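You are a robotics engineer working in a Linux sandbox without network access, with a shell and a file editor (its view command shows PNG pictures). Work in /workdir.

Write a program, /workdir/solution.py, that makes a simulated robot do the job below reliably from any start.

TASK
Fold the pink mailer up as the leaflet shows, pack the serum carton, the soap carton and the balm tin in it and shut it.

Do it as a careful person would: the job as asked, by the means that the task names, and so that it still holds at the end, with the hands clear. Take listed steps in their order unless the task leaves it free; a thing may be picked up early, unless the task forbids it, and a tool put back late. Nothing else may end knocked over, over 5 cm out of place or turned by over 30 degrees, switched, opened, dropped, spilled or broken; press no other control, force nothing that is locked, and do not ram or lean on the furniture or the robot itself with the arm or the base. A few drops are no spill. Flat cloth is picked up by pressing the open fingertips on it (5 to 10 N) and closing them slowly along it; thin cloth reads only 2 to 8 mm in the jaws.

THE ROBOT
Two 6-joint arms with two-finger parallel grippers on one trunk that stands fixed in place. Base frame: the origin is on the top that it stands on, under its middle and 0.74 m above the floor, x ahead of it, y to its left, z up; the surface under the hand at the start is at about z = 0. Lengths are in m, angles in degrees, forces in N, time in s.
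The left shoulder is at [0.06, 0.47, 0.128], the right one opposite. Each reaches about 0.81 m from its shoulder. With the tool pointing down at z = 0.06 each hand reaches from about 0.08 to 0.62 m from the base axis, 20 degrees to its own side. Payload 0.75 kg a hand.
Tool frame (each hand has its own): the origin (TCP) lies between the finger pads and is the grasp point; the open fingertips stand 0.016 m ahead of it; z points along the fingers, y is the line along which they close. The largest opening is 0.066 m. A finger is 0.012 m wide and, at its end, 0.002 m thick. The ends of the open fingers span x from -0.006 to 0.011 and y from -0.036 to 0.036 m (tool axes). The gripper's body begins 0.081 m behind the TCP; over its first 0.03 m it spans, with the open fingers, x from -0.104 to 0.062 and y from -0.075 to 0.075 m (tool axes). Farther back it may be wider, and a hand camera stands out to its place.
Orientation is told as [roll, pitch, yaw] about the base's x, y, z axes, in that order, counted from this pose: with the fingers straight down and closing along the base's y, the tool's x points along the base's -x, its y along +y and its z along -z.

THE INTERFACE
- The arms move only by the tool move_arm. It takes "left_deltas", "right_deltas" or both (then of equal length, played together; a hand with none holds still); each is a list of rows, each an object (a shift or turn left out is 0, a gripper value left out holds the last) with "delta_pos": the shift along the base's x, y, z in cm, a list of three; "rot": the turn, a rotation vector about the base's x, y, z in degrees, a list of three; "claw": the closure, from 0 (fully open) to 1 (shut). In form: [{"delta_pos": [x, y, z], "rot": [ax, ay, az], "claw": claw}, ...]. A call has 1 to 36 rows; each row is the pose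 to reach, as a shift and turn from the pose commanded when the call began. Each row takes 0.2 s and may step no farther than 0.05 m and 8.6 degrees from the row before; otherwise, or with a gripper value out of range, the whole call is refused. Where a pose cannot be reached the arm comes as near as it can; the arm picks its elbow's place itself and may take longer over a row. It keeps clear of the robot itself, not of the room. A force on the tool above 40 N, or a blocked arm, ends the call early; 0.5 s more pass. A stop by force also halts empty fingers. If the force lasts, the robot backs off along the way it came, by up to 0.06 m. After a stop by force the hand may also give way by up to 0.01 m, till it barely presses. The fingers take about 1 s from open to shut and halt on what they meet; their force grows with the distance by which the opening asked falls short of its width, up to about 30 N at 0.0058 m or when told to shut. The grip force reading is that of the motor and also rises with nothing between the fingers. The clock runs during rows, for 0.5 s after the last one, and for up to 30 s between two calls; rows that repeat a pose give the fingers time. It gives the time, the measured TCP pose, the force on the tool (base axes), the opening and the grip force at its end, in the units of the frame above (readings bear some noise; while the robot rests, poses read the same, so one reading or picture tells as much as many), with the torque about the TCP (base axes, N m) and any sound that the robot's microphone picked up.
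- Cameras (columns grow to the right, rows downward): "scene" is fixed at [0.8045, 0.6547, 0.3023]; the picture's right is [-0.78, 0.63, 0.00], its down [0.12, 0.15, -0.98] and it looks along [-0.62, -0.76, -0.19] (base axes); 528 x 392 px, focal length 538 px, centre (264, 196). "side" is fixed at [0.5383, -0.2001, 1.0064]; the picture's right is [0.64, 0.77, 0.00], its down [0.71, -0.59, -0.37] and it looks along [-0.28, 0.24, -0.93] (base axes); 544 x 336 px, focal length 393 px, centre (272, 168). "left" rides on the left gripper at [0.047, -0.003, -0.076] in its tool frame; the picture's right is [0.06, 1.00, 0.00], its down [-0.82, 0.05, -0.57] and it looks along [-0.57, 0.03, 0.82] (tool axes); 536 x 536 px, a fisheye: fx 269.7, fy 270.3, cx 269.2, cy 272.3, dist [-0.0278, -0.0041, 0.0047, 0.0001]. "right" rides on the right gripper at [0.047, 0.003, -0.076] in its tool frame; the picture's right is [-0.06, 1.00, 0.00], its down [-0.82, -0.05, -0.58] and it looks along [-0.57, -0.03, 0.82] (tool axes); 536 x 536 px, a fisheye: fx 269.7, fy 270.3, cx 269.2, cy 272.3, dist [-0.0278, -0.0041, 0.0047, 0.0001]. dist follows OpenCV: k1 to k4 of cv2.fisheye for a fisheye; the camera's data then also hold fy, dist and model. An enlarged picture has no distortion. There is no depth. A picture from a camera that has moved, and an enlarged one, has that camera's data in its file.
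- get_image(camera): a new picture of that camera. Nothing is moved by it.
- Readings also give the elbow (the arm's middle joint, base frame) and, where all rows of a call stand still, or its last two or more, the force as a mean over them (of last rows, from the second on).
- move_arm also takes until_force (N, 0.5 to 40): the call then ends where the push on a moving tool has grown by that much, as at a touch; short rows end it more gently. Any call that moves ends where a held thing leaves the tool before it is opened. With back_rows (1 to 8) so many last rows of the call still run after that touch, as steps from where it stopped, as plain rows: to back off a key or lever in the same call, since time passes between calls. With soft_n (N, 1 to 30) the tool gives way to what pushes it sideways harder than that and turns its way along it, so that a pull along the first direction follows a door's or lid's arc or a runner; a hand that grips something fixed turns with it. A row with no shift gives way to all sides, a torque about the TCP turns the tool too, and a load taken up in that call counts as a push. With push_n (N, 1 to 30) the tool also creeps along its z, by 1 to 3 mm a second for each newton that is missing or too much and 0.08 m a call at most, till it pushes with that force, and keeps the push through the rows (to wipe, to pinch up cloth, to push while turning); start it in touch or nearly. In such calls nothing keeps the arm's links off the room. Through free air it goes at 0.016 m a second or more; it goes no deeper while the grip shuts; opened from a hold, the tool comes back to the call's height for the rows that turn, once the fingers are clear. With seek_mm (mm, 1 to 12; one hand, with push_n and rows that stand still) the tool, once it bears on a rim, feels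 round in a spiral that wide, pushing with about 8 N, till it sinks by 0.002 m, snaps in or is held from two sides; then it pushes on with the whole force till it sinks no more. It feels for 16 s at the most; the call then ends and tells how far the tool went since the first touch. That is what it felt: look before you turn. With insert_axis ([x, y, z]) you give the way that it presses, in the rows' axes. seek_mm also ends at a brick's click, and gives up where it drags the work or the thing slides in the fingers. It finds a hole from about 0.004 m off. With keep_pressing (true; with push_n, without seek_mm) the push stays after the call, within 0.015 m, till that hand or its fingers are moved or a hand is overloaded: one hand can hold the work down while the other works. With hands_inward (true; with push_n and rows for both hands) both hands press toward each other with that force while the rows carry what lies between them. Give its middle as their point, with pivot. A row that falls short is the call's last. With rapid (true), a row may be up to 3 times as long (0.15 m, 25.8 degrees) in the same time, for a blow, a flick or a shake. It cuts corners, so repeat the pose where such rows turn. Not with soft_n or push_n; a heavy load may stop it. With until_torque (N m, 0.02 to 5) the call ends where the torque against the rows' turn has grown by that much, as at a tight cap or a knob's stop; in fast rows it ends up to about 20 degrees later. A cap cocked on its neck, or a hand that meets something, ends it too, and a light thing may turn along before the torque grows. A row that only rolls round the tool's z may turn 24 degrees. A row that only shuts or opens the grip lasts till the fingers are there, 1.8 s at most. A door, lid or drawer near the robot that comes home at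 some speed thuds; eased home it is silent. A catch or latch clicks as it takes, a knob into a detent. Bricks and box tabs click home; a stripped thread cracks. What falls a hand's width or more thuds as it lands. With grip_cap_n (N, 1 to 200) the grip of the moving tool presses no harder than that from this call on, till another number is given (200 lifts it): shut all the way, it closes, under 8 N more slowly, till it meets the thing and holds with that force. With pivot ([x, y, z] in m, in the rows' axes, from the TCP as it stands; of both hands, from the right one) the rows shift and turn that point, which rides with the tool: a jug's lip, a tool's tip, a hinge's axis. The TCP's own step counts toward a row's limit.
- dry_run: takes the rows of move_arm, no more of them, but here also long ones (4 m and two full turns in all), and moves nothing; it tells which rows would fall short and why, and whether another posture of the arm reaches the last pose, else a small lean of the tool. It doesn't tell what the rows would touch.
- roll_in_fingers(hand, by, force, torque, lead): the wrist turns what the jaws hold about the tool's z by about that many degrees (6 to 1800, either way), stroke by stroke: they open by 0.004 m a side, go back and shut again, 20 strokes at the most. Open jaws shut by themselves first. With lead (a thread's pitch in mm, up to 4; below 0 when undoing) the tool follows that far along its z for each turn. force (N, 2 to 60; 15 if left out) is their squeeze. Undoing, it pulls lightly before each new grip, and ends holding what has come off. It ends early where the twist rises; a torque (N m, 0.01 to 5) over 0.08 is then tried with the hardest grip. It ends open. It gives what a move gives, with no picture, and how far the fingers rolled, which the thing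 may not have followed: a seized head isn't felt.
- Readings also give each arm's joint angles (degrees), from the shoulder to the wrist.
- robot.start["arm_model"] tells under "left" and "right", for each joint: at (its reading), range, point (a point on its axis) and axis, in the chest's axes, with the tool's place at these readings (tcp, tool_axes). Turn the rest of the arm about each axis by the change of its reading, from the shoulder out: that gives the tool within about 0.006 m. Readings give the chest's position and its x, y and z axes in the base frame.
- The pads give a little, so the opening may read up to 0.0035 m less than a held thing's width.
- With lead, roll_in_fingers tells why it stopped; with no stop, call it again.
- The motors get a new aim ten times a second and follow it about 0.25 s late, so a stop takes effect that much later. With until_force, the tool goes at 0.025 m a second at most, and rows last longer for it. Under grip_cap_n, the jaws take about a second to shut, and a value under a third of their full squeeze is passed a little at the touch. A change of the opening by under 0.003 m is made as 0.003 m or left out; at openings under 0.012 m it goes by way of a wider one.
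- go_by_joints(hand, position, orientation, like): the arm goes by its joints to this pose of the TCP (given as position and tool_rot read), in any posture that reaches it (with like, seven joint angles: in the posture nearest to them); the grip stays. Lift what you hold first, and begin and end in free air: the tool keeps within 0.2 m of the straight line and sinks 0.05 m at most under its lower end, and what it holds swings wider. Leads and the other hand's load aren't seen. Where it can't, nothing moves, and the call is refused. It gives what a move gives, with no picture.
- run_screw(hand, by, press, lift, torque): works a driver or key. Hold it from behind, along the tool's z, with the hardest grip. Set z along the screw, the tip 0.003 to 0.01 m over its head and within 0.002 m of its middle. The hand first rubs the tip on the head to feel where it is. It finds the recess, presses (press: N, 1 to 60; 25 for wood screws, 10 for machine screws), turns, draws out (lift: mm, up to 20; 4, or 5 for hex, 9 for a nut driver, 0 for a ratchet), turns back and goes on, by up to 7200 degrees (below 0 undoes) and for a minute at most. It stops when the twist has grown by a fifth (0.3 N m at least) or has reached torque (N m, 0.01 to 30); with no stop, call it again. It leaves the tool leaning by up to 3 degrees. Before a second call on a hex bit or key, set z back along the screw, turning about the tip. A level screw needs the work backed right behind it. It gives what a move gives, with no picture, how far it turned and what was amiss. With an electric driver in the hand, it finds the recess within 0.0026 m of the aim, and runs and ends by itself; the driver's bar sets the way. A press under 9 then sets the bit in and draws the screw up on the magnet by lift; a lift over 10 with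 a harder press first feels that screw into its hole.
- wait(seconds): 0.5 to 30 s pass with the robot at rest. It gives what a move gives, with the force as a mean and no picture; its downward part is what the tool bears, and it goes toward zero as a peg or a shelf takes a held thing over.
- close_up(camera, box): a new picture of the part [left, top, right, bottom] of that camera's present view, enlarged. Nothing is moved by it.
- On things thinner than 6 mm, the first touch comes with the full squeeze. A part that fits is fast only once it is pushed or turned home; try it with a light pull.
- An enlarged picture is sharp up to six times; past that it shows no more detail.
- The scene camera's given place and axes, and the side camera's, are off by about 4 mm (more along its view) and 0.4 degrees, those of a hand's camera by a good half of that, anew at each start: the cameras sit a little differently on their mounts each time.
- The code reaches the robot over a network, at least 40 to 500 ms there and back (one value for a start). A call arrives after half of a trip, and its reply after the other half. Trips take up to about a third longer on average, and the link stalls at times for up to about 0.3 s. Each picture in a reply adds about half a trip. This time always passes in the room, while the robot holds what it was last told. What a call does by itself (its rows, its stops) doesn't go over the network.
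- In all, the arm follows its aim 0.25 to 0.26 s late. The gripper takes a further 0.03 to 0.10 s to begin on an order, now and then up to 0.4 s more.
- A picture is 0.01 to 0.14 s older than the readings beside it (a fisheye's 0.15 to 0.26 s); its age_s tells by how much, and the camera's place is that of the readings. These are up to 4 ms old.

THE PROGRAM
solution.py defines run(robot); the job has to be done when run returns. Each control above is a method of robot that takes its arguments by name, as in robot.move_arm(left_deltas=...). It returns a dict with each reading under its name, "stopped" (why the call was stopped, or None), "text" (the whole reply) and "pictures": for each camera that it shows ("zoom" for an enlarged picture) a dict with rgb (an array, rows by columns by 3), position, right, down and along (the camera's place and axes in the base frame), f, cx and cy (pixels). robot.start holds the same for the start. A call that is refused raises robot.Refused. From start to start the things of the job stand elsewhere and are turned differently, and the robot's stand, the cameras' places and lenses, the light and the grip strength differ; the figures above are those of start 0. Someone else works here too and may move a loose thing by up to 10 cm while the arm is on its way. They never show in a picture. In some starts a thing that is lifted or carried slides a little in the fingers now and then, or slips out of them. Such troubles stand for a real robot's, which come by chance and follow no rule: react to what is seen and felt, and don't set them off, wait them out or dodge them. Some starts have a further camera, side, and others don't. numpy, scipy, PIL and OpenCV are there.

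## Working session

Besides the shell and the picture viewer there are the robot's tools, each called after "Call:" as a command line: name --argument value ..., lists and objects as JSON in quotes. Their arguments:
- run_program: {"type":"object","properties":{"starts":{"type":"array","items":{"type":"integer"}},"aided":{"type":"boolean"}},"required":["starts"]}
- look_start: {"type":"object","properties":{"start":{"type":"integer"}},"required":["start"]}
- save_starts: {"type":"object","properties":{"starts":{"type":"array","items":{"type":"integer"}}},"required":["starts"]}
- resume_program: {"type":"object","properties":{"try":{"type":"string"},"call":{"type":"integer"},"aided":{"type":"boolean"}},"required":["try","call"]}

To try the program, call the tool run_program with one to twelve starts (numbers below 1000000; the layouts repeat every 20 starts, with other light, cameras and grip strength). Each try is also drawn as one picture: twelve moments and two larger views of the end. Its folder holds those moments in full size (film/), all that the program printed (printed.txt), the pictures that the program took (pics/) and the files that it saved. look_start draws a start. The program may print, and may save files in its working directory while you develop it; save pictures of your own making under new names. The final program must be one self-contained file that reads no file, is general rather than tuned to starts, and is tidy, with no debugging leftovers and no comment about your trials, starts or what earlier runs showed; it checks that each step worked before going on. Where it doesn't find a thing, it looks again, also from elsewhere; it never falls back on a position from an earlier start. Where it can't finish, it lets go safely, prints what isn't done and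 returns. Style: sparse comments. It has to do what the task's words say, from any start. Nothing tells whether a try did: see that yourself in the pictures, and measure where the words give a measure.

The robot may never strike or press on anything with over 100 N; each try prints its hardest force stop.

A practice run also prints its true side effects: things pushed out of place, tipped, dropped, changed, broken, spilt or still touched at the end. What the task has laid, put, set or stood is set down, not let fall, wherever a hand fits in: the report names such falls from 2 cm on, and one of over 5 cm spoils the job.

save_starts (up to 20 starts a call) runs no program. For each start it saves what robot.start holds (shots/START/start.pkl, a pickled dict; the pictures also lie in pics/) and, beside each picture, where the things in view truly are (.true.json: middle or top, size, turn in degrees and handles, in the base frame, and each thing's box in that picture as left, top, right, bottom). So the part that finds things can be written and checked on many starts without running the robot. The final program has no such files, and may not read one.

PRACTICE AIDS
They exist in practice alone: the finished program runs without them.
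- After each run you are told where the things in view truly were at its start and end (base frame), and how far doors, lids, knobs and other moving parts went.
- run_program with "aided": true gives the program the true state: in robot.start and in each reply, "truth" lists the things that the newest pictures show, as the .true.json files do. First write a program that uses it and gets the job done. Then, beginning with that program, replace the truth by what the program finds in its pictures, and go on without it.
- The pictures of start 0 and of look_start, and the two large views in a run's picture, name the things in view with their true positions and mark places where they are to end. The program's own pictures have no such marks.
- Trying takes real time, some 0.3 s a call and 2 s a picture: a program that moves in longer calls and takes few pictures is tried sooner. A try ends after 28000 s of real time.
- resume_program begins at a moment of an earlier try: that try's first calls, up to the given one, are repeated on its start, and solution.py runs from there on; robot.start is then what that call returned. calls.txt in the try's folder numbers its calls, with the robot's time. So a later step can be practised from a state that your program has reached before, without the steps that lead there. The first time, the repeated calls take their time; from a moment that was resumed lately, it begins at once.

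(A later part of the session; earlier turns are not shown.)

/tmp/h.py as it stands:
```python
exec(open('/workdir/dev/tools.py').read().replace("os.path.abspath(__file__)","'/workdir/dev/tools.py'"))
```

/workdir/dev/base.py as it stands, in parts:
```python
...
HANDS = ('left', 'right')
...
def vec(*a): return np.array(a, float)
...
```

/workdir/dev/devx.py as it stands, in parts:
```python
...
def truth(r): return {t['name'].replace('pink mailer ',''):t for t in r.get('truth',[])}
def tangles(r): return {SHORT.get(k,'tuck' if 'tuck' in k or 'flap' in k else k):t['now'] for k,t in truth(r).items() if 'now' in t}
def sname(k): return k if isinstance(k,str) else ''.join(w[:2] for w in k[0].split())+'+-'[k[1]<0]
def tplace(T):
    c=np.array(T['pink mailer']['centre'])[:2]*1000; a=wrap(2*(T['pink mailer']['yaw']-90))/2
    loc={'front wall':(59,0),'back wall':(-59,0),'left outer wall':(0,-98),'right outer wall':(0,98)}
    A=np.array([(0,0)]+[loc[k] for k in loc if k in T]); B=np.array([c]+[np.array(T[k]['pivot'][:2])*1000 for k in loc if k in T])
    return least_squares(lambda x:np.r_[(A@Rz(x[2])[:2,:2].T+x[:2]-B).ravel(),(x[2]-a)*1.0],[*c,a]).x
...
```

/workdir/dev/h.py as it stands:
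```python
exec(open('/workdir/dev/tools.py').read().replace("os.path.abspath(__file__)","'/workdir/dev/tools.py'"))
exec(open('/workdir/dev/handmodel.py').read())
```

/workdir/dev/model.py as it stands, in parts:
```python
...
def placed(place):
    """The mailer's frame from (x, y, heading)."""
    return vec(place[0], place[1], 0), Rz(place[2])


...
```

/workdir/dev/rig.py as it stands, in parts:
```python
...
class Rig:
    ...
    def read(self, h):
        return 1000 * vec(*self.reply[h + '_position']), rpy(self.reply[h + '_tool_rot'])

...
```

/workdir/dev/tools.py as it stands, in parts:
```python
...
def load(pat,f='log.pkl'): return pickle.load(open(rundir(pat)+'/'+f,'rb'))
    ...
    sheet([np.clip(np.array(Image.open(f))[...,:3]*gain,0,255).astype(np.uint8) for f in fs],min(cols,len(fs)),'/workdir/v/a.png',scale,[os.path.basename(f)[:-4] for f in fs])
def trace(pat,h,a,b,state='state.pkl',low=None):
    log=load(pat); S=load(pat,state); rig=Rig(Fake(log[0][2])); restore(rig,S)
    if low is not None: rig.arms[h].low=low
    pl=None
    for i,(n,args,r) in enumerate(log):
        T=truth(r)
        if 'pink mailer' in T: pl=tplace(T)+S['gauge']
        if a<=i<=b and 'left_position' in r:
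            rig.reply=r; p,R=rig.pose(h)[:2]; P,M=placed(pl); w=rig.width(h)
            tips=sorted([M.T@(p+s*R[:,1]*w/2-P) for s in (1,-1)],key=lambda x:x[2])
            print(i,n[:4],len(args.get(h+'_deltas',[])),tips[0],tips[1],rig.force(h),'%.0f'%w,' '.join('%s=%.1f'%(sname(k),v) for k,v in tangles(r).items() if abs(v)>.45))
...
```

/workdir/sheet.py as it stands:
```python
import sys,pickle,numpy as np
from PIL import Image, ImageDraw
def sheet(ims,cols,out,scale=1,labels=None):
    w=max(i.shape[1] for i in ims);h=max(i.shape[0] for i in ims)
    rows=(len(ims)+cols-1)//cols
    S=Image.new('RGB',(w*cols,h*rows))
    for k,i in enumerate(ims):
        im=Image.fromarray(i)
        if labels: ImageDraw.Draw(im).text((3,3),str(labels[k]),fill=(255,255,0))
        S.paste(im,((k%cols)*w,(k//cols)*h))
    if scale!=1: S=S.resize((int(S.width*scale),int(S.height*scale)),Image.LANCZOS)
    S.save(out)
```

Call:
run_program --starts '[0,1,2,3,5,6]' --aided true

```text
start 0: the program ran to its end; ended at 341 s after 207 calls; force stops 1, the hardest at 48 N; side effects: none; picture: runs/058_start0/film.png
truly, at the start (base frame, m): pink mailer middle [0.252, -0.11, 0.002], turned 102.0 degrees; serum carton middle [0.211, 0.226, 0.024], turned 91.0 degrees; pink mailer inside top [0.249, -0.111, 0.003], turned 102.0 degrees; soap carton middle [0.281, 0.227, 0.02], turned 84.0 degrees; balm tin middle [0.354, 0.216, 0.02], turned 88.0 degrees; pink mailer front wall middle [0.34, -0.091, 0.002], turned to 0.0 degrees (shut 90.0, open 0.0); pink mailer left front ear middle [0.365, -0.209, 0.002], turned to -0.0 degrees (shut 90.0, open 0.0); order board middle [0.283, 0.223, 0.005], turned 88.0 degrees; pink mailer right front ear middle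 [0.312, 0.027, 0.002], turned to -0.0 degrees (shut 90.0, open 0.0); pink mailer left outer wall middle [0.28, -0.236, 0.002], turned to -0.0 degrees (shut 90.0, open 0.0); pink mailer right outer wall middle [0.225, 0.016, 0.002], turned to -0.0 degrees (shut 90.0, open 0.0); pink mailer back wall middle [0.165, -0.129, 0.002], turned to -0.0 degrees (shut 90.0, open 0.0); pink mailer left wall top middle [0.288, -0.269, 0.002], turned to 0.0 degrees (shut 90.0, open 0.0); pink mailer right wall top middle [0.217, 0.049, 0.002], turned to 0.0 degrees (shut 90.0, open 0.0); pink mailer left inner wall middle [0.295, -0.302, 0.002], turned to 0.0 degrees (shut 90.0, open 0.0); pink mailer left back ear middle [0.192, -0.247, 0.002], turned to 0.0 degrees (shut 90.0, open 0.0)
truly, at the end (base frame, m): pink mailer middle [0.276, -0.102, 0.002], turned 98.0 degrees; serum carton middle [0.211, 0.226, 0.024], turned 91.0 degrees; pink mailer inside top [0.272, -0.103, 0.003], turned 98.0 degrees; soap carton middle [0.281, 0.227, 0.02], turned 84.0 degrees; balm tin middle [0.354, 0.216, 0.02], turned 88.0 degrees; pink mailer back wall middle [0.187, -0.115, 0.002], turned to -0.0 degrees (shut 90.0, open 0.0); pink mailer left back ear middle [0.206, -0.233, 0.011], turned to 21.0 degrees (shut 90.0, open 0.0); pink mailer right back ear middle [0.171, 0.005, 0.002], turned to 1.0 degrees (shut 90.0, open 0.0); pink mailer left wall top middle [0.3, -0.263, 0.002], turned to 0.2 degrees (shut 90.0, open 0.0); pink mailer left inner wall middle [0.304, -0.296, 0.002], turned to -0.0 degrees (shut 90.0, open 0.0); pink mailer lid middle [0.1, -0.128, 0.002], turned to 0.0 degrees (shut 90.0, open 0.0); pink mailer left outer wall middle [0.295, -0.23, 0.002], turned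 to 0.0 degrees (shut 90.0, open 0.0); pink mailer right lid wing middle [0.083, -0.02, 0.002], turned to 1.1 degrees (shut 90.0, open 0.0); pink mailer left lid wing middle [0.115, -0.237, 0.002], turned to 0.4 degrees (shut 90.0, open 0.0); pink mailer right outer wall middle [0.257, 0.025, 0.002], turned to 0.1 degrees (shut 90.0, open 0.0); pink mailer front wall middle [0.331, -0.094, 0.032], turned to 96.3 degrees (shut 90.0, open 0.0)
truly, parts that move: pink mailer front wall turns from 90 (shut) to 0 (open) degrees: 0 at the start, 0 to 161.7 on the way, 96.3 at the end; pink mailer left front ear turns from 90 (shut) to 0 (open) degrees: -0 at the start, -78.8 to 40.6 on the way, -45 at the end; pink mailer right front ear turns from 90 (shut) to 0 (open) degrees: -0 at the start, -78.8 to 0.1 on the way, -45 at the end; pink mailer left outer wall turns from 90 (shut) to 0 (open) degrees: -0 at the start, -0 to 0.1 on the way, 0 at the end; pink mailer right outer wall turns from 90 (shut) to 0 (open) degrees: -0 at the start, -0 to 0.1 on the way, 0.1 at the end; pink mailer back wall turns from 90 (shut) to 0 (open) degrees: -0 at the start, -0 to 0.1 on the way, -0 at the end; pink mailer left wall top turns from 90 (shut) to 0 (open) degrees: 0 at the start, 0 to 0.3 on the way, 0.2 at the end; pink mailer right wall top turns from 90 (shut) to 0 (open) degrees: 0 at the start, 0 to 0.9 on the way, 0.9 at the end
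calibrated 15 [ 248.3 -110.6   12.6] 0.78
STUCK in right_ears a hand was stopped: stopped in row 5 (left hand): the force on the tool passed its limit at 48 N (the readings are from after the stop); the commanded pose is now the measured one

start 1: the program ran to its end; ended at 401 s after 219 calls; force stops 0; side effects: mailer back is still touched; picture: runs/058_start1/film.png
truly, at the start (base frame, m): pink mailer middle [0.293, -0.135, 0.002], turned 83.0 degrees; serum carton middle [0.199, 0.258, 0.024], turned 79.0 degrees; pink mailer inside top [0.289, -0.134, 0.003], turned 83.0 degrees; soap carton middle [0.268, 0.245, 0.02], turned 72.0 degrees; balm tin middle [0.338, 0.22, 0.02], turned 76.0 degrees; pink mailer right front ear middle [0.396, -0.026, 0.002], turned to -0.0 degrees (shut 90.0, open 0.0); pink mailer right outer wall middle [0.31, -0.007, 0.002], turned to -0.0 degrees (shut 90.0, open 0.0); pink mailer right wall top middle [0.314, 0.027, 0.002], turned to 0.0 degrees (shut 90.0, open 0.0); pink mailer front wall middle [0.382, -0.146, 0.002], turned to 0.0 degrees (shut 90.0, open 0.0); pink mailer right inner wall middle [0.318, 0.06, 0.002], turned to 0.0 degrees (shut 90.0, open 0.0); pink mailer right back ear middle [0.221, -0.003, 0.002], turned to 0.0 degrees (shut 90.0, open 0.0); pink mailer back wall middle [0.204, -0.123, 0.002], turned to -0.0 degrees (shut 90.0, open 0.0); pink mailer left front ear middle [0.365, -0.266, 0.002], turned to -0.0 degrees (shut 90.0, open 0.0); pink mailer left outer wall middle [0.276, -0.263, 0.002], turned to -0.0 degrees (shut 90.0, open 0.0); pink mailer right lid wing middle [0.13, -0.003, 0.002], turned to 0.0 degrees (shut 90.0, open 0.0); pink mailer lid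 middle [0.117, -0.112, 0.002], turned to -0.0 degrees (shut 90.0, open 0.0)
truly, at the end (base frame, m): pink mailer middle [0.268, -0.127, 0.002], turned 84.0 degrees; serum carton middle [0.199, 0.258, 0.024], turned 79.0 degrees; pink mailer inside top [0.264, -0.126, 0.003], turned 84.0 degrees; soap carton middle [0.268, 0.245, 0.02], turned 72.0 degrees; balm tin middle [0.338, 0.22, 0.02], turned 76.0 degrees; pink mailer back wall middle [0.179, -0.118, 0.002], turned to -0.0 degrees (shut 90.0, open 0.0); pink mailer right back ear middle [0.192, 0.003, 0.002], turned to 1.1 degrees (shut 90.0, open 0.0); pink mailer lid middle [0.091, -0.109, 0.002], turned to 0.0 degrees (shut 90.0, open 0.0); pink mailer right lid wing middle [0.101, 0.0, 0.002], turned to 1.2 degrees (shut 90.0, open 0.0); pink mailer right outer wall middle [0.281, 0.002, 0.002], turned to 0.0 degrees (shut 90.0, open 0.0); pink mailer right wall top middle [0.284, 0.035, 0.002], turned to 0.6 degrees (shut 90.0, open 0.0); pink mailer front wall middle [0.323, -0.132, 0.032], turned to 96.2 degrees (shut 90.0, open 0.0); pink mailer left back ear middle [0.168, -0.236, 0.012], turned to 23.1 degrees (shut 90.0, open 0.0); pink mailer right inner wall middle [0.288, 0.068, 0.002], turned to -0.1 degrees (shut 90.0, open 0.0); pink mailer right front ear middle [0.353, -0.021, 0.033], turned to -44.9 degrees (shut 90.0, open 0.0); pink mailer tuck flap middle [0.007, -0.1, 0.002], turned to -0.0 degrees (shut 90.0, open 0.0)
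truly, parts that move: pink mailer right front ear turns from 90 (shut) to 0 (open) degrees: -0 at the start, -78.9 to -0 on the way, -44.9 at the end; pink mailer right outer wall turns from 90 (shut) to 0 (open) degrees: -0 at the start, -0 to 0.6 on the way, 0 at the end; pink mailer right wall top turns from 90 (shut) to 0 (open) degrees: 0 at the start, 0 to 0.7 on the way, 0.6 at the end; pink mailer front wall turns from 90 (shut) to 0 (open) degrees: 0 at the start, 0 to 161.6 on the way, 96.2 at the end; pink mailer right inner wall turns from 90 (shut) to 0 (open) degrees: 0 at the start, -0.1 to 0 on the way, -0.1 at the end; pink mailer right back ear turns from 90 (shut) to 0 (open) degrees: 0 at the start, 0 to 1.3 on the way, 1.1 at the end; pink mailer back wall turns from 90 (shut) to 0 (open) degrees: -0 at the start, -0 to 0.1 on the way, -0 at the end; pink mailer left front ear turns from 90 (shut) to 0 (open) degrees: -0 at the start, -78.9 to 42.6 on the way, -45 at the end
calibrated 15 [ 289.9 -137.8   -7.5] 1.1
STUCK in right_ears the crease of the back ear did not take

start 2: the program ran to its end; ended at 884 s after 532 calls; force stops 1, the hardest at 40 N; side effects: mailer lid is still touched; mailer flap is still touched; mailer left dust is still touched; picture: runs/058_start2/film.png
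truly, at the start (base frame, m): pink mailer middle [0.265, -0.105, 0.002], turned 87.0 degrees; serum carton middle [0.204, 0.222, 0.024], turned 109.0 degrees; pink mailer inside top [0.261, -0.105, 0.003], turned 87.0 degrees; soap carton middle [0.27, 0.245, 0.02], turned 102.0 degrees; balm tin middle [0.344, 0.257, 0.02], turned 106.0 degrees; pink mailer right front ear middle [0.36, 0.011, 0.002], turned to -0.0 degrees (shut 90.0, open 0.0); pink mailer front wall middle [0.354, -0.11, 0.002], turned to 0.0 degrees (shut 90.0, open 0.0); pink mailer right outer wall middle [0.272, 0.023, 0.002], turned to -0.0 degrees (shut 90.0, open 0.0); pink mailer right wall top middle [0.274, 0.057, 0.002], turned to 0.0 degrees (shut 90.0, open 0.0); pink mailer right inner wall middle [0.276, 0.09, 0.002], turned to 0.0 degrees (shut 90.0, open 0.0); order board middle [0.273, 0.242, 0.005], turned 106.0 degrees; pink mailer right back ear middle [0.183, 0.02, 0.002], turned to 0.0 degrees (shut 90.0, open 0.0); pink mailer back wall middle [0.175, -0.1, 0.002], turned to -0.0 degrees (shut 90.0, open 0.0); pink mailer left front ear middle [0.346, -0.231, 0.002], turned to -0.0 degrees (shut 90.0, open 0.0); pink mailer left outer wall middle [0.257, -0.234, 0.002], turned to -0.0 degrees (shut 90.0, open 0.0); pink mailer left wall top middle [0.256, -0.268, 0.002], turned to 0.0 degrees (shut 90.0, open 0.0)
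truly, at the end (base frame, m): pink mailer middle [0.245, 0.005, 0.003], turned 83.0 degrees; serum carton middle [0.234, -0.046, 0.018], turned -5.0 degrees; pink mailer inside top [0.241, 0.006, 0.005], turned 83.0 degrees; soap carton middle [0.228, 0.055, 0.017], turned -7.0 degrees; balm tin middle [0.265, -0.003, 0.016], turned 29.0 degrees; pink mailer left lid wing middle [0.175, -0.099, 0.121], turned to 4.5 degrees (shut 90.0, open 0.0); pink mailer tuck flap middle [0.209, 0.006, 0.193], turned to 59.9 degrees (shut 90.0, open 0.0); pink mailer left wall top middle [0.234, -0.091, 0.064], turned to 69.7 degrees (shut 90.0, open 0.0); pink mailer lid middle [0.186, 0.01, 0.122], turned to -0.8 degrees (shut 90.0, open 0.0); pink mailer left back ear middle [0.201, -0.086, 0.031], turned to 89.5 degrees (shut 90.0, open 0.0); pink mailer left inner wall middle [0.234, -0.085, 0.035], turned to 106.6 degrees (shut 90.0, open 0.0); pink mailer left outer wall middle [0.233, -0.093, 0.032], turned to 89.7 degrees (shut 90.0, open 0.0); pink mailer left front ear middle [0.267, -0.094, 0.031], turned to 89.5 degrees (shut 90.0, open 0.0); pink mailer right lid wing middle [0.2, 0.119, 0.125], turned to 0.9 degrees (shut 90.0, open 0.0); pink mailer back wall middle [0.187, 0.012, 0.034], turned to 90.3 degrees (shut 90.0, open 0.0); pink mailer right wall top middle [0.257, 0.099, 0.067], turned to 83.3 degrees (shut 90.0, open 0.0)
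truly, parts that move: pink mailer right front ear turns from 90 (shut) to 0 (open) degrees: -0 at the start, -78.9 to 172 on the way, 89.5 at the end; pink mailer front wall turns from 90 (shut) to 0 (open) degrees: 0 at the start, 0 to 161.5 on the way, 88.7 at the end; pink mailer right outer wall turns from 90 (shut) to 0 (open) degrees: -0 at the start, -0 to 90.6 on the way, 89.6 at the end; pink mailer right wall top turns from 90 (shut) to 0 (open) degrees: 0 at the start, -0.3 to 99.4 on the way, 83.3 at the end; pink mailer right inner wall turns from 90 (shut) to 0 (open) degrees: 0 at the start, 0 to 99.2 on the way, 96 at the end; pink mailer right back ear turns from 90 (shut) to 0 (open) degrees: 0 at the start, 0 to 172 on the way, 89.5 at the end; pink mailer back wall turns from 90 (shut) to 0 (open) degrees: -0 at the start, -0 to 90.3 on the way, 90.3 at the end; pink mailer left front ear turns from 90 (shut) to 0 (open) degrees: -0 at the start, -78.9 to 172 on the way, 89.5 at the end
calibrated 14 [265.  -99.4  -2.7] 0.95
STUCK in flaps a hand was stopped: stopped in row 4 (right hand): the force on the tool passed its limit at 40 N (the readings are from after the stop); the commanded pose is now the measured one

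start 3: the program ran to its end; ended at 230 s after 155 calls; force stops 1, the hardest at 40 N; side effects: mailer is still touched; mailer front is still touched; picture: runs/058_start3/film.png
truly, at the start (base frame, m): pink mailer middle [0.247, -0.126, 0.002], turned 105.0 degrees; serum carton middle [0.191, 0.237, 0.024], turned 98.0 degrees; pink mailer inside top [0.243, -0.127, 0.003], turned 105.0 degrees; soap carton middle [0.26, 0.247, 0.02], turned 91.0 degrees; balm tin middle [0.335, 0.245, 0.02], turned 95.0 degrees; pink mailer right front ear middle [0.302, 0.014, 0.002], turned to -0.0 degrees (shut 90.0, open 0.0); pink mailer front wall middle [0.334, -0.103, 0.002], turned to 0.0 degrees (shut 90.0, open 0.0); order board middle [0.263, 0.243, 0.005], turned 95.0 degrees; pink mailer right outer wall middle [0.215, -0.001, 0.002], turned to -0.0 degrees (shut 90.0, open 0.0); pink mailer right wall top middle [0.206, 0.032, 0.002], turned to 0.0 degrees (shut 90.0, open 0.0); pink mailer right inner wall middle [0.198, 0.064, 0.002], turned to 0.0 degrees (shut 90.0, open 0.0); pink mailer left front ear middle [0.363, -0.221, 0.002], turned to -0.0 degrees (shut 90.0, open 0.0); pink mailer right back ear middle [0.131, -0.031, 0.002], turned to 0.0 degrees (shut 90.0, open 0.0); pink mailer back wall middle [0.16, -0.148, 0.002], turned to -0.0 degrees (shut 90.0, open 0.0); pink mailer left outer wall middle [0.28, -0.251, 0.002], turned to -0.0 degrees (shut 90.0, open 0.0); pink mailer left wall top middle [0.288, -0.283, 0.002], turned to 0.0 degrees (shut 90.0, open 0.0)
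truly, at the end (base frame, m): pink mailer middle [0.266, -0.125, 0.002], turned 101.0 degrees; serum carton middle [0.191, 0.237, 0.024], turned 98.0 degrees; pink mailer inside top [0.262, -0.126, 0.003], turned 101.0 degrees; soap carton middle [0.26, 0.247, 0.02], turned 91.0 degrees; balm tin middle [0.335, 0.245, 0.02], turned 95.0 degrees; pink mailer front wall middle [0.308, -0.117, 0.027], turned to 121.7 degrees (shut 90.0, open 0.0); pink mailer back wall middle [0.177, -0.143, 0.002], turned to 0.2 degrees (shut 90.0, open 0.0); pink mailer left front ear middle [0.331, -0.236, 0.026], turned to 1.5 degrees (shut 90.0, open 0.0); pink mailer left outer wall middle [0.29, -0.252, 0.002], turned to -0.0 degrees (shut 90.0, open 0.0); pink mailer left back ear middle [0.202, -0.261, 0.002], turned to 0.0 degrees (shut 90.0, open 0.0); pink mailer right outer wall middle [0.241, 0.001, 0.002], turned to 0.1 degrees (shut 90.0, open 0.0); pink mailer left wall top middle [0.297, -0.285, 0.002], turned to 0.3 degrees (shut 90.0, open 0.0); pink mailer right back ear middle [0.156, -0.023, 0.002], turned to 1.3 degrees (shut 90.0, open 0.0); pink mailer right front ear middle [0.286, 0.002, 0.027], turned to -0.8 degrees (shut 90.0, open 0.0); pink mailer lid middle [0.091, -0.159, 0.002], turned to -0.3 degrees (shut 90.0, open 0.0); pink mailer left inner wall middle [0.303, -0.318, 0.002], turned to -0.0 degrees (shut 90.0, open 0.0)
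truly, parts that move: pink mailer right front ear turns from 90 (shut) to 0 (open) degrees: -0 at the start, -0.8 to -0 on the way, -0.8 at the end; pink mailer front wall turns from 90 (shut) to 0 (open) degrees: 0 at the start, 0 to 122.9 on the way, 121.7 at the end; pink mailer right outer wall turns from 90 (shut) to 0 (open) degrees: -0 at the start, -0 to 0.1 on the way, 0.1 at the end; pink mailer right wall top turns from 90 (shut) to 0 (open) degrees: 0 at the start, 0 to 0 on the way, -0 at the end; pink mailer right inner wall turns from 90 (shut) to 0 (open) degrees: 0 at the start, 0 to 0 on the way, -0 at the end; pink mailer left front ear turns from 90 (shut) to 0 (open) degrees: -0 at the start, -0 to 40.7 on the way, 1.5 at the end; pink mailer right back ear turns from 90 (shut) to 0 (open) degrees: 0 at the start, 0 to 1.3 on the way, 1.3 at the end; pink mailer back wall turns from 90 (shut) to 0 (open) degrees: -0 at the start, -0 to 0.2 on the way, 0.2 at the end
calibrated 15 [ 247.6 -129.5   14.1] 0.69
STUCK in front_wall a hand was stopped: stopped in row 19 (left hand): the force on the tool passed its limit at 40 N (the readings are from after the stop); the commanded pose is now the measured one

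start 5: the program ran to its end; ended at 278 s after 144 calls; force stops 1, the hardest at 40 N; side effects: mailer front is still touched; picture: runs/058_start5/film.png
truly, at the start (base frame, m): pink mailer middle [0.256, -0.114, 0.002], turned 75.0 degrees; serum carton middle [0.193, 0.21, 0.024], turned 97.0 degrees; pink mailer inside top [0.252, -0.113, 0.003], turned 75.0 degrees; soap carton middle [0.263, 0.218, 0.02], turned 90.0 degrees; balm tin middle [0.337, 0.215, 0.02], turned 94.0 degrees; pink mailer right front ear middle [0.372, -0.02, 0.002], turned to -0.0 degrees (shut 90.0, open 0.0); pink mailer front wall middle [0.342, -0.137, 0.002], turned to 0.0 degrees (shut 90.0, open 0.0); pink mailer right outer wall middle [0.289, 0.011, 0.002], turned to -0.0 degrees (shut 90.0, open 0.0); pink mailer right wall top middle [0.298, 0.043, 0.002], turned to 0.0 degrees (shut 90.0, open 0.0); pink mailer right inner wall middle [0.307, 0.076, 0.002], turned to 0.0 degrees (shut 90.0, open 0.0); order board middle [0.265, 0.214, 0.005], turned 94.0 degrees; pink mailer right back ear middle [0.202, 0.026, 0.002], turned to 0.0 degrees (shut 90.0, open 0.0); pink mailer back wall middle [0.169, -0.09, 0.002], turned to -0.0 degrees (shut 90.0, open 0.0); pink mailer left front ear middle [0.309, -0.254, 0.002], turned to -0.0 degrees (shut 90.0, open 0.0); pink mailer left outer wall middle [0.222, -0.238, 0.002], turned to -0.0 degrees (shut 90.0, open 0.0); pink mailer left wall top middle [0.213, -0.271, 0.002], turned to 0.0 degrees (shut 90.0, open 0.0)
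truly, at the end (base frame, m): pink mailer middle [0.243, -0.124, 0.002], turned 88.0 degrees; serum carton middle [0.193, 0.21, 0.024], turned 97.0 degrees; pink mailer inside top [0.239, -0.123, 0.003], turned 88.0 degrees; soap carton middle [0.263, 0.218, 0.02], turned 90.0 degrees; balm tin middle [0.337, 0.215, 0.02], turned 94.0 degrees; pink mailer front wall middle [0.316, -0.126, 0.029], turned to 63.0 degrees (shut 90.0, open 0.0); pink mailer left front ear middle [0.302, -0.245, 0.032], turned to 21.1 degrees (shut 90.0, open 0.0); pink mailer back wall middle [0.154, -0.12, 0.002], turned to 0.1 degrees (shut 90.0, open 0.0); pink mailer left outer wall middle [0.238, -0.252, 0.002], turned to 0.0 degrees (shut 90.0, open 0.0); pink mailer right outer wall middle [0.248, 0.005, 0.002], turned to 0.2 degrees (shut 90.0, open 0.0); pink mailer right front ear middle [0.321, -0.005, 0.027], turned to -1.4 degrees (shut 90.0, open 0.0); pink mailer left back ear middle [0.15, -0.241, 0.002], turned to 0.1 degrees (shut 90.0, open 0.0); pink mailer left wall top middle [0.237, -0.286, 0.002], turned to 0.6 degrees (shut 90.0, open 0.0); pink mailer right back ear middle [0.16, 0.001, 0.002], turned to 1.3 degrees (shut 90.0, open 0.0); pink mailer right wall top middle [0.25, 0.039, 0.002], turned to 1.0 degrees (shut 90.0, open 0.0); pink mailer left inner wall middle [0.236, -0.32, 0.002], turned to 0.1 degrees (shut 90.0, open 0.0)
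truly, parts that move: pink mailer right front ear turns from 90 (shut) to 0 (open) degrees: -0 at the start, -1.4 to -0 on the way, -1.4 at the end; pink mailer front wall turns from 90 (shut) to 0 (open) degrees: 0 at the start, 0 to 67.4 on the way, 63 at the end; pink mailer right outer wall turns from 90 (shut) to 0 (open) degrees: -0 at the start, -0 to 0.2 on the way, 0.2 at the end; pink mailer right wall top turns from 90 (shut) to 0 (open) degrees: 0 at the start, 0 to 1 on the way, 1 at the end; pink mailer right inner wall turns from 90 (shut) to 0 (open) degrees: 0 at the start, 0 to 0 on the way, -0 at the end; pink mailer right back ear turns from 90 (shut) to 0 (open) degrees: 0 at the start, 0 to 1.3 on the way, 1.3 at the end; pink mailer back wall turns from 90 (shut) to 0 (open) degrees: -0 at the start, -0 to 0.1 on the way, 0.1 at the end; pink mailer left front ear turns from 90 (shut) to 0 (open) degrees: -0 at the start, -0 to 45 on the way, 21.1 at the end
calibrated 15 [ 251.8 -113.3  -15.7] 0.9
STUCK in front_wall a hand was stopped: stopped in row 23 (right hand): the force on the tool passed its limit at 40 N (the readings are from after the stop); the commanded pose is now the measured one

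start 6: the program ran to its end; ended at 452 s after 292 calls; force stops 1, the hardest at 41 N; side effects: mailer is still touched; mailer right inner is still touched; picture: runs/058_start6/film.png
truly, at the start (base frame, m): pink mailer middle [0.29, -0.096, 0.002], turned 80.0 degrees; serum carton middle [0.2, 0.242, 0.024], turned 76.0 degrees; pink mailer inside top [0.287, -0.095, 0.003], turned 80.0 degrees; soap carton middle [0.268, 0.225, 0.02], turned 69.0 degrees; balm tin middle [0.336, 0.196, 0.02], turned 73.0 degrees; pink mailer right front ear middle [0.399, 0.007, 0.002], turned to -0.0 degrees (shut 90.0, open 0.0); pink mailer front wall middle [0.378, -0.112, 0.002], turned to 0.0 degrees (shut 90.0, open 0.0); pink mailer right outer wall middle [0.314, 0.031, 0.002], turned to -0.0 degrees (shut 90.0, open 0.0); pink mailer right wall top middle [0.32, 0.064, 0.002], turned to 0.0 degrees (shut 90.0, open 0.0); pink mailer right inner wall middle [0.326, 0.097, 0.002], turned to 0.0 degrees (shut 90.0, open 0.0); pink mailer right back ear middle [0.226, 0.039, 0.002], turned to 0.0 degrees (shut 90.0, open 0.0); pink mailer back wall middle [0.202, -0.08, 0.002], turned to -0.0 degrees (shut 90.0, open 0.0); pink mailer left front ear middle [0.355, -0.231, 0.002], turned to -0.0 degrees (shut 90.0, open 0.0); pink mailer left outer wall middle [0.267, -0.223, 0.002], turned to -0.0 degrees (shut 90.0, open 0.0); pink mailer left back ear middle [0.182, -0.199, 0.002], turned to 0.0 degrees (shut 90.0, open 0.0); pink mailer left wall top middle [0.261, -0.256, 0.002], turned to 0.0 degrees (shut 90.0, open 0.0)
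truly, at the end (base frame, m): pink mailer middle [0.277, -0.113, 0.002], turned 90.0 degrees; serum carton middle [0.2, 0.242, 0.024], turned 76.0 degrees; pink mailer inside top [0.273, -0.113, 0.003], turned 90.0 degrees; soap carton middle [0.268, 0.225, 0.02], turned 69.0 degrees; balm tin middle [0.336, 0.196, 0.02], turned 73.0 degrees; pink mailer right inner wall middle [0.278, -0.042, 0.042], turned to 37.1 degrees (shut 90.0, open 0.0); pink mailer right wall top middle [0.278, -0.016, 0.062], turned to 96.8 degrees (shut 90.0, open 0.0); pink mailer right outer wall middle [0.278, -0.014, 0.032], turned to 88.3 degrees (shut 90.0, open 0.0); pink mailer right front ear middle [0.312, -0.018, 0.032], turned to 89.3 degrees (shut 90.0, open 0.0); pink mailer left front ear middle [0.311, -0.206, 0.032], turned to 94.3 degrees (shut 90.0, open 0.0); pink mailer back wall middle [0.188, -0.112, 0.002], turned to 0.0 degrees (shut 90.0, open 0.0); pink mailer left back ear middle [0.188, -0.206, 0.028], turned to 92.3 degrees (shut 90.0, open 0.0); pink mailer front wall middle [0.338, -0.113, 0.032], turned to 86.9 degrees (shut 90.0, open 0.0); pink mailer left outer wall middle [0.276, -0.242, 0.002], turned to 0.1 degrees (shut 90.0, open 0.0); pink mailer right back ear middle [0.19, -0.018, 0.028], turned to 92.4 degrees (shut 90.0, open 0.0); pink mailer left wall top middle [0.276, -0.276, 0.002], turned to 0.2 degrees (shut 90.0, open 0.0)
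truly, parts that move: pink mailer right front ear turns from 90 (shut) to 0 (open) degrees: -0 at the start, -78.9 to 172 on the way, 89.3 at the end; pink mailer front wall turns from 90 (shut) to 0 (open) degrees: 0 at the start, 0 to 161.5 on the way, 86.9 at the end; pink mailer right outer wall turns from 90 (shut) to 0 (open) degrees: -0 at the start, -0 to 90.5 on the way, 88.3 at the end; pink mailer right wall top turns from 90 (shut) to 0 (open) degrees: 0 at the start, -0.7 to 97.9 on the way, 96.8 at the end; pink mailer right inner wall turns from 90 (shut) to 0 (open) degrees: 0 at the start, 0 to 52.5 on the way, 37.1 at the end; pink mailer right back ear turns from 90 (shut) to 0 (open) degrees: 0 at the start, 0 to 172 on the way, 92.4 at the end; pink mailer back wall turns from 90 (shut) to 0 (open) degrees: -0 at the start, -0 to -0 on the way, 0 at the end; pink mailer left front ear turns from 90 (shut) to 0 (open) degrees: -0 at the start, -78.9 to 172 on the way, 94.3 at the end
calibrated 14 [288.5 -97.9 -11.3] 0.76
STUCK in left_crease a hand was stopped: stopped in row 9 (right hand): the force on the tool passed its limit at 41 N (the readings are from after the stop); the commanded pose is now the measured one
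```

```bash
cd /workdir; python3 - <<'E'
s=open('dev/tools.py').read()
a=s.index("def trace(")
s=s[:a]+'''def dev(pat): return load(pat,'dev.pkl')
def trace(pat,a=0,b=9999,hands=HANDS,only=None,full=False):
    d=dev(pat) if isinstance(pat,str) else pat; last={}; pl=None; n=len(d['log'])
    if a<0: a+=n+d['base']+1
    for i,e in enumerate(d['log'],d['base']+1):
        r=e['reply']; T=truth(r); st='/'.join(f for f,_ in e['stack'] if f not in('dev_run','_call','until','against','t_measure','gather','look','zoom'))
        show=a<=i<=b and (only is None or only in st)
        if 'pink mailer' in T: pl=tplace(T)+d['gauge']
        A=tangles(r); ch={k:v for k,v in A.items() if abs(v-last.get(k,0))>1.5}; last.update(ch)
        if e['name'] in('get_image','close_up'):
            if show and (ch or e['name']=='close_up' and e['args']['camera']=='scene'): print(i,'   see',pl,' '.join('%s=%.0f'%(sname(k),v) for k,v in ch.items()))
            continue
        if not show: continue
        out='%d %s:%d'%(i,st[-44:],e['stack'][-1][1] if e['stack'] else 0); p,R=placed(e['place'] if e['place'] is not None else [0,0,0])
        for h in hands:
            if h+'_deltas' in e['args'] or full or r.get('stopped'):
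                at=R.T@(e['pose'][h][0]-p); aim=R.T@(e['aim'][h][0]-p); f=R.T@vec(*r[h+'_wrist_force']); push=R.T@e['aim'][h][3]
                out+=' |%s %s d%s F%s P%s w%.1f'%(h[0].upper(),at.round().astype(int),(at-aim),f.round().astype(int),push.round().astype(int),1000*r[h+'_grip_width'])
        if ch: out+=' '+' '.join('%s=%.0f'%(sname(k),v) for k,v in ch.items())
        if r.get('stopped'): out+=' STOP '+r['stopped'][:60]
        if 'click' in r['text']: out+=' CLICK%d'%r['text'].count('click')
        print(re.sub(r'\\[ +','[',re.sub(' +',' ',out)))
def unpack(v):
    v=dict(v); v['rgb']=cv2.imdecode(v.pop('png'),1); return v
'''
open('dev/tools.py','w').write(s)
E
cat > tr <<'E'
#!/bin/bash
python3 -c "
exec(open('/workdir/dev/h.py').read())
trace($1)"
E
chmod +x tr; ./tr "'058_start3',-62"
```

```text
95    see [ 269.6 -130.8   10.5] 
97 front_wall/hold/pin/land:581 |L [85 50 136] d[-0.4 0.5 -0.1] F[-1 3 -1] P[0 0 0] w0.0
98 front_wall/hold/pin/land:582 |L [85 49 15] d[0.5 -0.5 2.2] F[0 -1 1] P[0 0 0] w0.0
99 front_wall/hold/pin/land/settle:258 |L [85 50 12] d[0.4 -0. -1.2] F[-1 3 1] P[0 0 0] w0.0
100 front_wall/hold/pin/land/settle:258 |L [85 49 12] d[-0.4 -1.2 -0.8] F[1 -3 -1] P[0 0 0] w0.0
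101 front_wall/hold/pin/land:584 |L [86 48 6] d[0.6 -1.5 1.2] F[0 0 6] P[0 0 -3] w0.0
102 front_wall/hold/pin:592 |L [86 49 6] d[0.7 -1.3 -0.1] F[2 -6 19] P[0 0 -18] w0.0
104    see [ 269.6 -130.8   10.5] 
106 front_wall/lift/land:581 |R [84 -135 84] d[-0.9 -0.5 1.5] F[-2 0 -1] P[0 0 0] w41.7
107 front_wall/lift/land:582 |R [86 -134 11] d[1. 0.5 0.9] F[0 0 2] P[0 0 0] w41.7
108 front_wall/lift/land/settle:258 |R [84 -134 10] d[-1.1 0.9 -0.3] F[0 0 0] P[0 0 0] w41.7
109 front_wall/lift/land/settle:258 |R [84 -136 10] d[-0.7 -1.2 -0.1] F[-2 -1 0] P[0 0 0] w41.7
110 front_wall/lift/land:584 |R [85 -134 4] d[0.2 0.2 1.6] F[-2 -1 15] P[0 0 -3] w41.7
111 front_wall/lift:612 |R [86 -134 3] d[0.8 -7.4 0.7] F[-5 -5 7] P[0 0 -1] w42.3
112 front_wall/lift:613 |R [85 -127 3] d[-0.4 -0.4 0.8] F[-1 -7 0] P[0 7 -1] w42.8
113 front_wall/lift:614 |R [82 -113 39] d[-2.5 -15. -10.9] F[-3 -8 5] P[0 3 -6] w43.2 frea-=41
114 front_wall/lift:615 |R [84 -111 61] d[-0.7 -0.6 -1. ] F[2 1 -1] P[0 0 0] w41.7 frea-=19
115 front_wall/see/rise:571 |R [85 -112 134] d[0. -1.1 -1. ] F[-1 0 -2] P[0 0 0] w41.7
116 front_wall/see:855 |R [34 -165 160] d[-0.9 0.1 0.2] F[3 1 0] P[0 0 0] w65.6
118    see [ 268.4 -129.6   10.2] 
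120 front_wall/hold/rise:571 |L [85 49 19] d[-0.8 -0.1 -3.2] F[-1 1 -1] P[0 0 0] w0.0
121 front_wall/hold/pin/land:581 |L [29 44 24] d[-1. -1.3 0.1] F[2 -4 -1] P[0 0 0] w0.0
122 front_wall/hold/pin/land:582 |L [29 44 15] d[-0.7 -1.5 2.1] F[0 -1 1] P[0 0 0] w0.0
123 front_wall/hold/pin/land/settle:258 |L [28 46 11] d[-2. 1.2 -2. ] F[1 1 1] P[0 0 0] w0.0
124 front_wall/hold/pin/land/settle:258 |L [31 44 13] d[1.4 -0.8 -0.3] F[-1 0 -1] P[0 0 0] w0.0
125 front_wall/hold/pin/land:584 |L [32 44 6] d[1.7 -1. 0.9] F[1 -3 8] P[0 0 -3] w0.0
126 front_wall/hold/pin:592 |L [32 44 6] d[1.8 -0.9 -0.1] F[1 1 21] P[0 0 -18] w0.0
128    see [ 268.2 -128.8   10.3] 
130 front_wall/wedge_front_wall:635 |R [105 -152 70] d[0.2 -0.6 1.2] F[-3 1 1] P[0 0 0] w65.6
131 front_wall/wedge_front_wall:636 |R [106 -146 30] d[1. -1.3 0.9] F[1 -1 1] P[0 0 0] w65.6
132 front_wall/wedge_front_wall/settle:258 |R [105 -145 28] d[0.1 -0. -1.1] F[0 0 1] P[0 0 0] w65.6
133 front_wall/wedge_front_wall/settle:258 |R [104 -144 29] d[-1.3 0.4 -0.3] F[-1 1 -2] P[0 0 0] w65.6
134 front_wall/wedge_front_wall/settle:258 |R [106 -145 29] d[1.4 -0.2 0.2] F[0 0 -2] P[0 0 0] w65.6
135 front_wall/wedge_front_wall:638 |R [108 -69 28] d[3.5 -8.9 -0.8] F[-5 -10 4] P[0 4 0] w66.0 frea-=34 front=8
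136 front_wall/wedge_front_wall:639 |R [83 -68 60] d[1.4 -8.8 -6.1] F[6 -5 -6] P[-4 0 3] w66.0 front=65
137 front_wall/wedge_front_wall:640 |R [102 -154 41] d[-0.7 0.9 0.7] F[-2 0 0] P[0 0 0] w65.6 frea-=20 front=30
138 front_wall/see/rise:571 |R [102 -155 134] d[-0.5 0. -0.8] F[-1 0 -2] P[0 0 0] w65.6
139 front_wall/see:855 |R [35 -166 160] d[0. -1.3 -0.2] F[0 1 -2] P[0 0 0] w65.6
141    see [ 267.8 -128.8   10.3] 
143 front_wall/hold/rise:571 |L [31 45 20] d[0.2 0.7 -2.4] F[0 0 -1] P[0 0 0] w0.0
144 front_wall/hold/pin/land:581 |L [-17 -23 23] d[0.7 -0.5 0.8] F[1 5 0] P[0 0 0] w0.0
145 front_wall/hold/pin/land:582 |L [-16 -22 13] d[1.7 -0.3 1.7] F[1 0 0] P[0 0 0] w0.0
146 front_wall/hold/pin/land/settle:258 |L [-18 -22 10] d[0.2 0.1 -1.1] F[1 5 0] P[0 0 0] w0.0
147 front_wall/hold/pin/land/settle:258 |L [-17 -22 10] d[0.5 0. -1.7] F[0 -5 0] P[0 0 0] w0.0
148 front_wall/hold/pin/land:584 |L [-19 -22 3] d[-1.3 -0.2 0. ] F[0 1 6] P[0 0 -3] w0.0
149 front_wall/hold/pin:592 |L [-19 -22 4] d[-1.1 -0.1 -0.2] F[-1 3 24] P[0 0 -18] w0.0
151    see [ 267.6 -128.2   10.3] 
153 front_wall/fold:622 |R [134 -23 77] d[-1.5 -0.9 1.6] F[-5 -2 -1] P[0 0 0] w0.0
154 front_wall/fold:623 |R [137 -22 11] d[-0.7 0.3 0.3] F[0 0 0] P[0 0 0] w0.0
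155 front_wall/fold:577 |L [-20 -23 4] d[-1.6 -0.3 -0.2] F[-1 0 4] P[1 0 -18] w0.0 |R [35 -23 44] d[23.4 -0.9 32.6] F[0 1 2] P[-2 0 -10] w0.0 front=123 frea-=1 STOP stopped in row 19 (left hand): the force on the tool passed 
```

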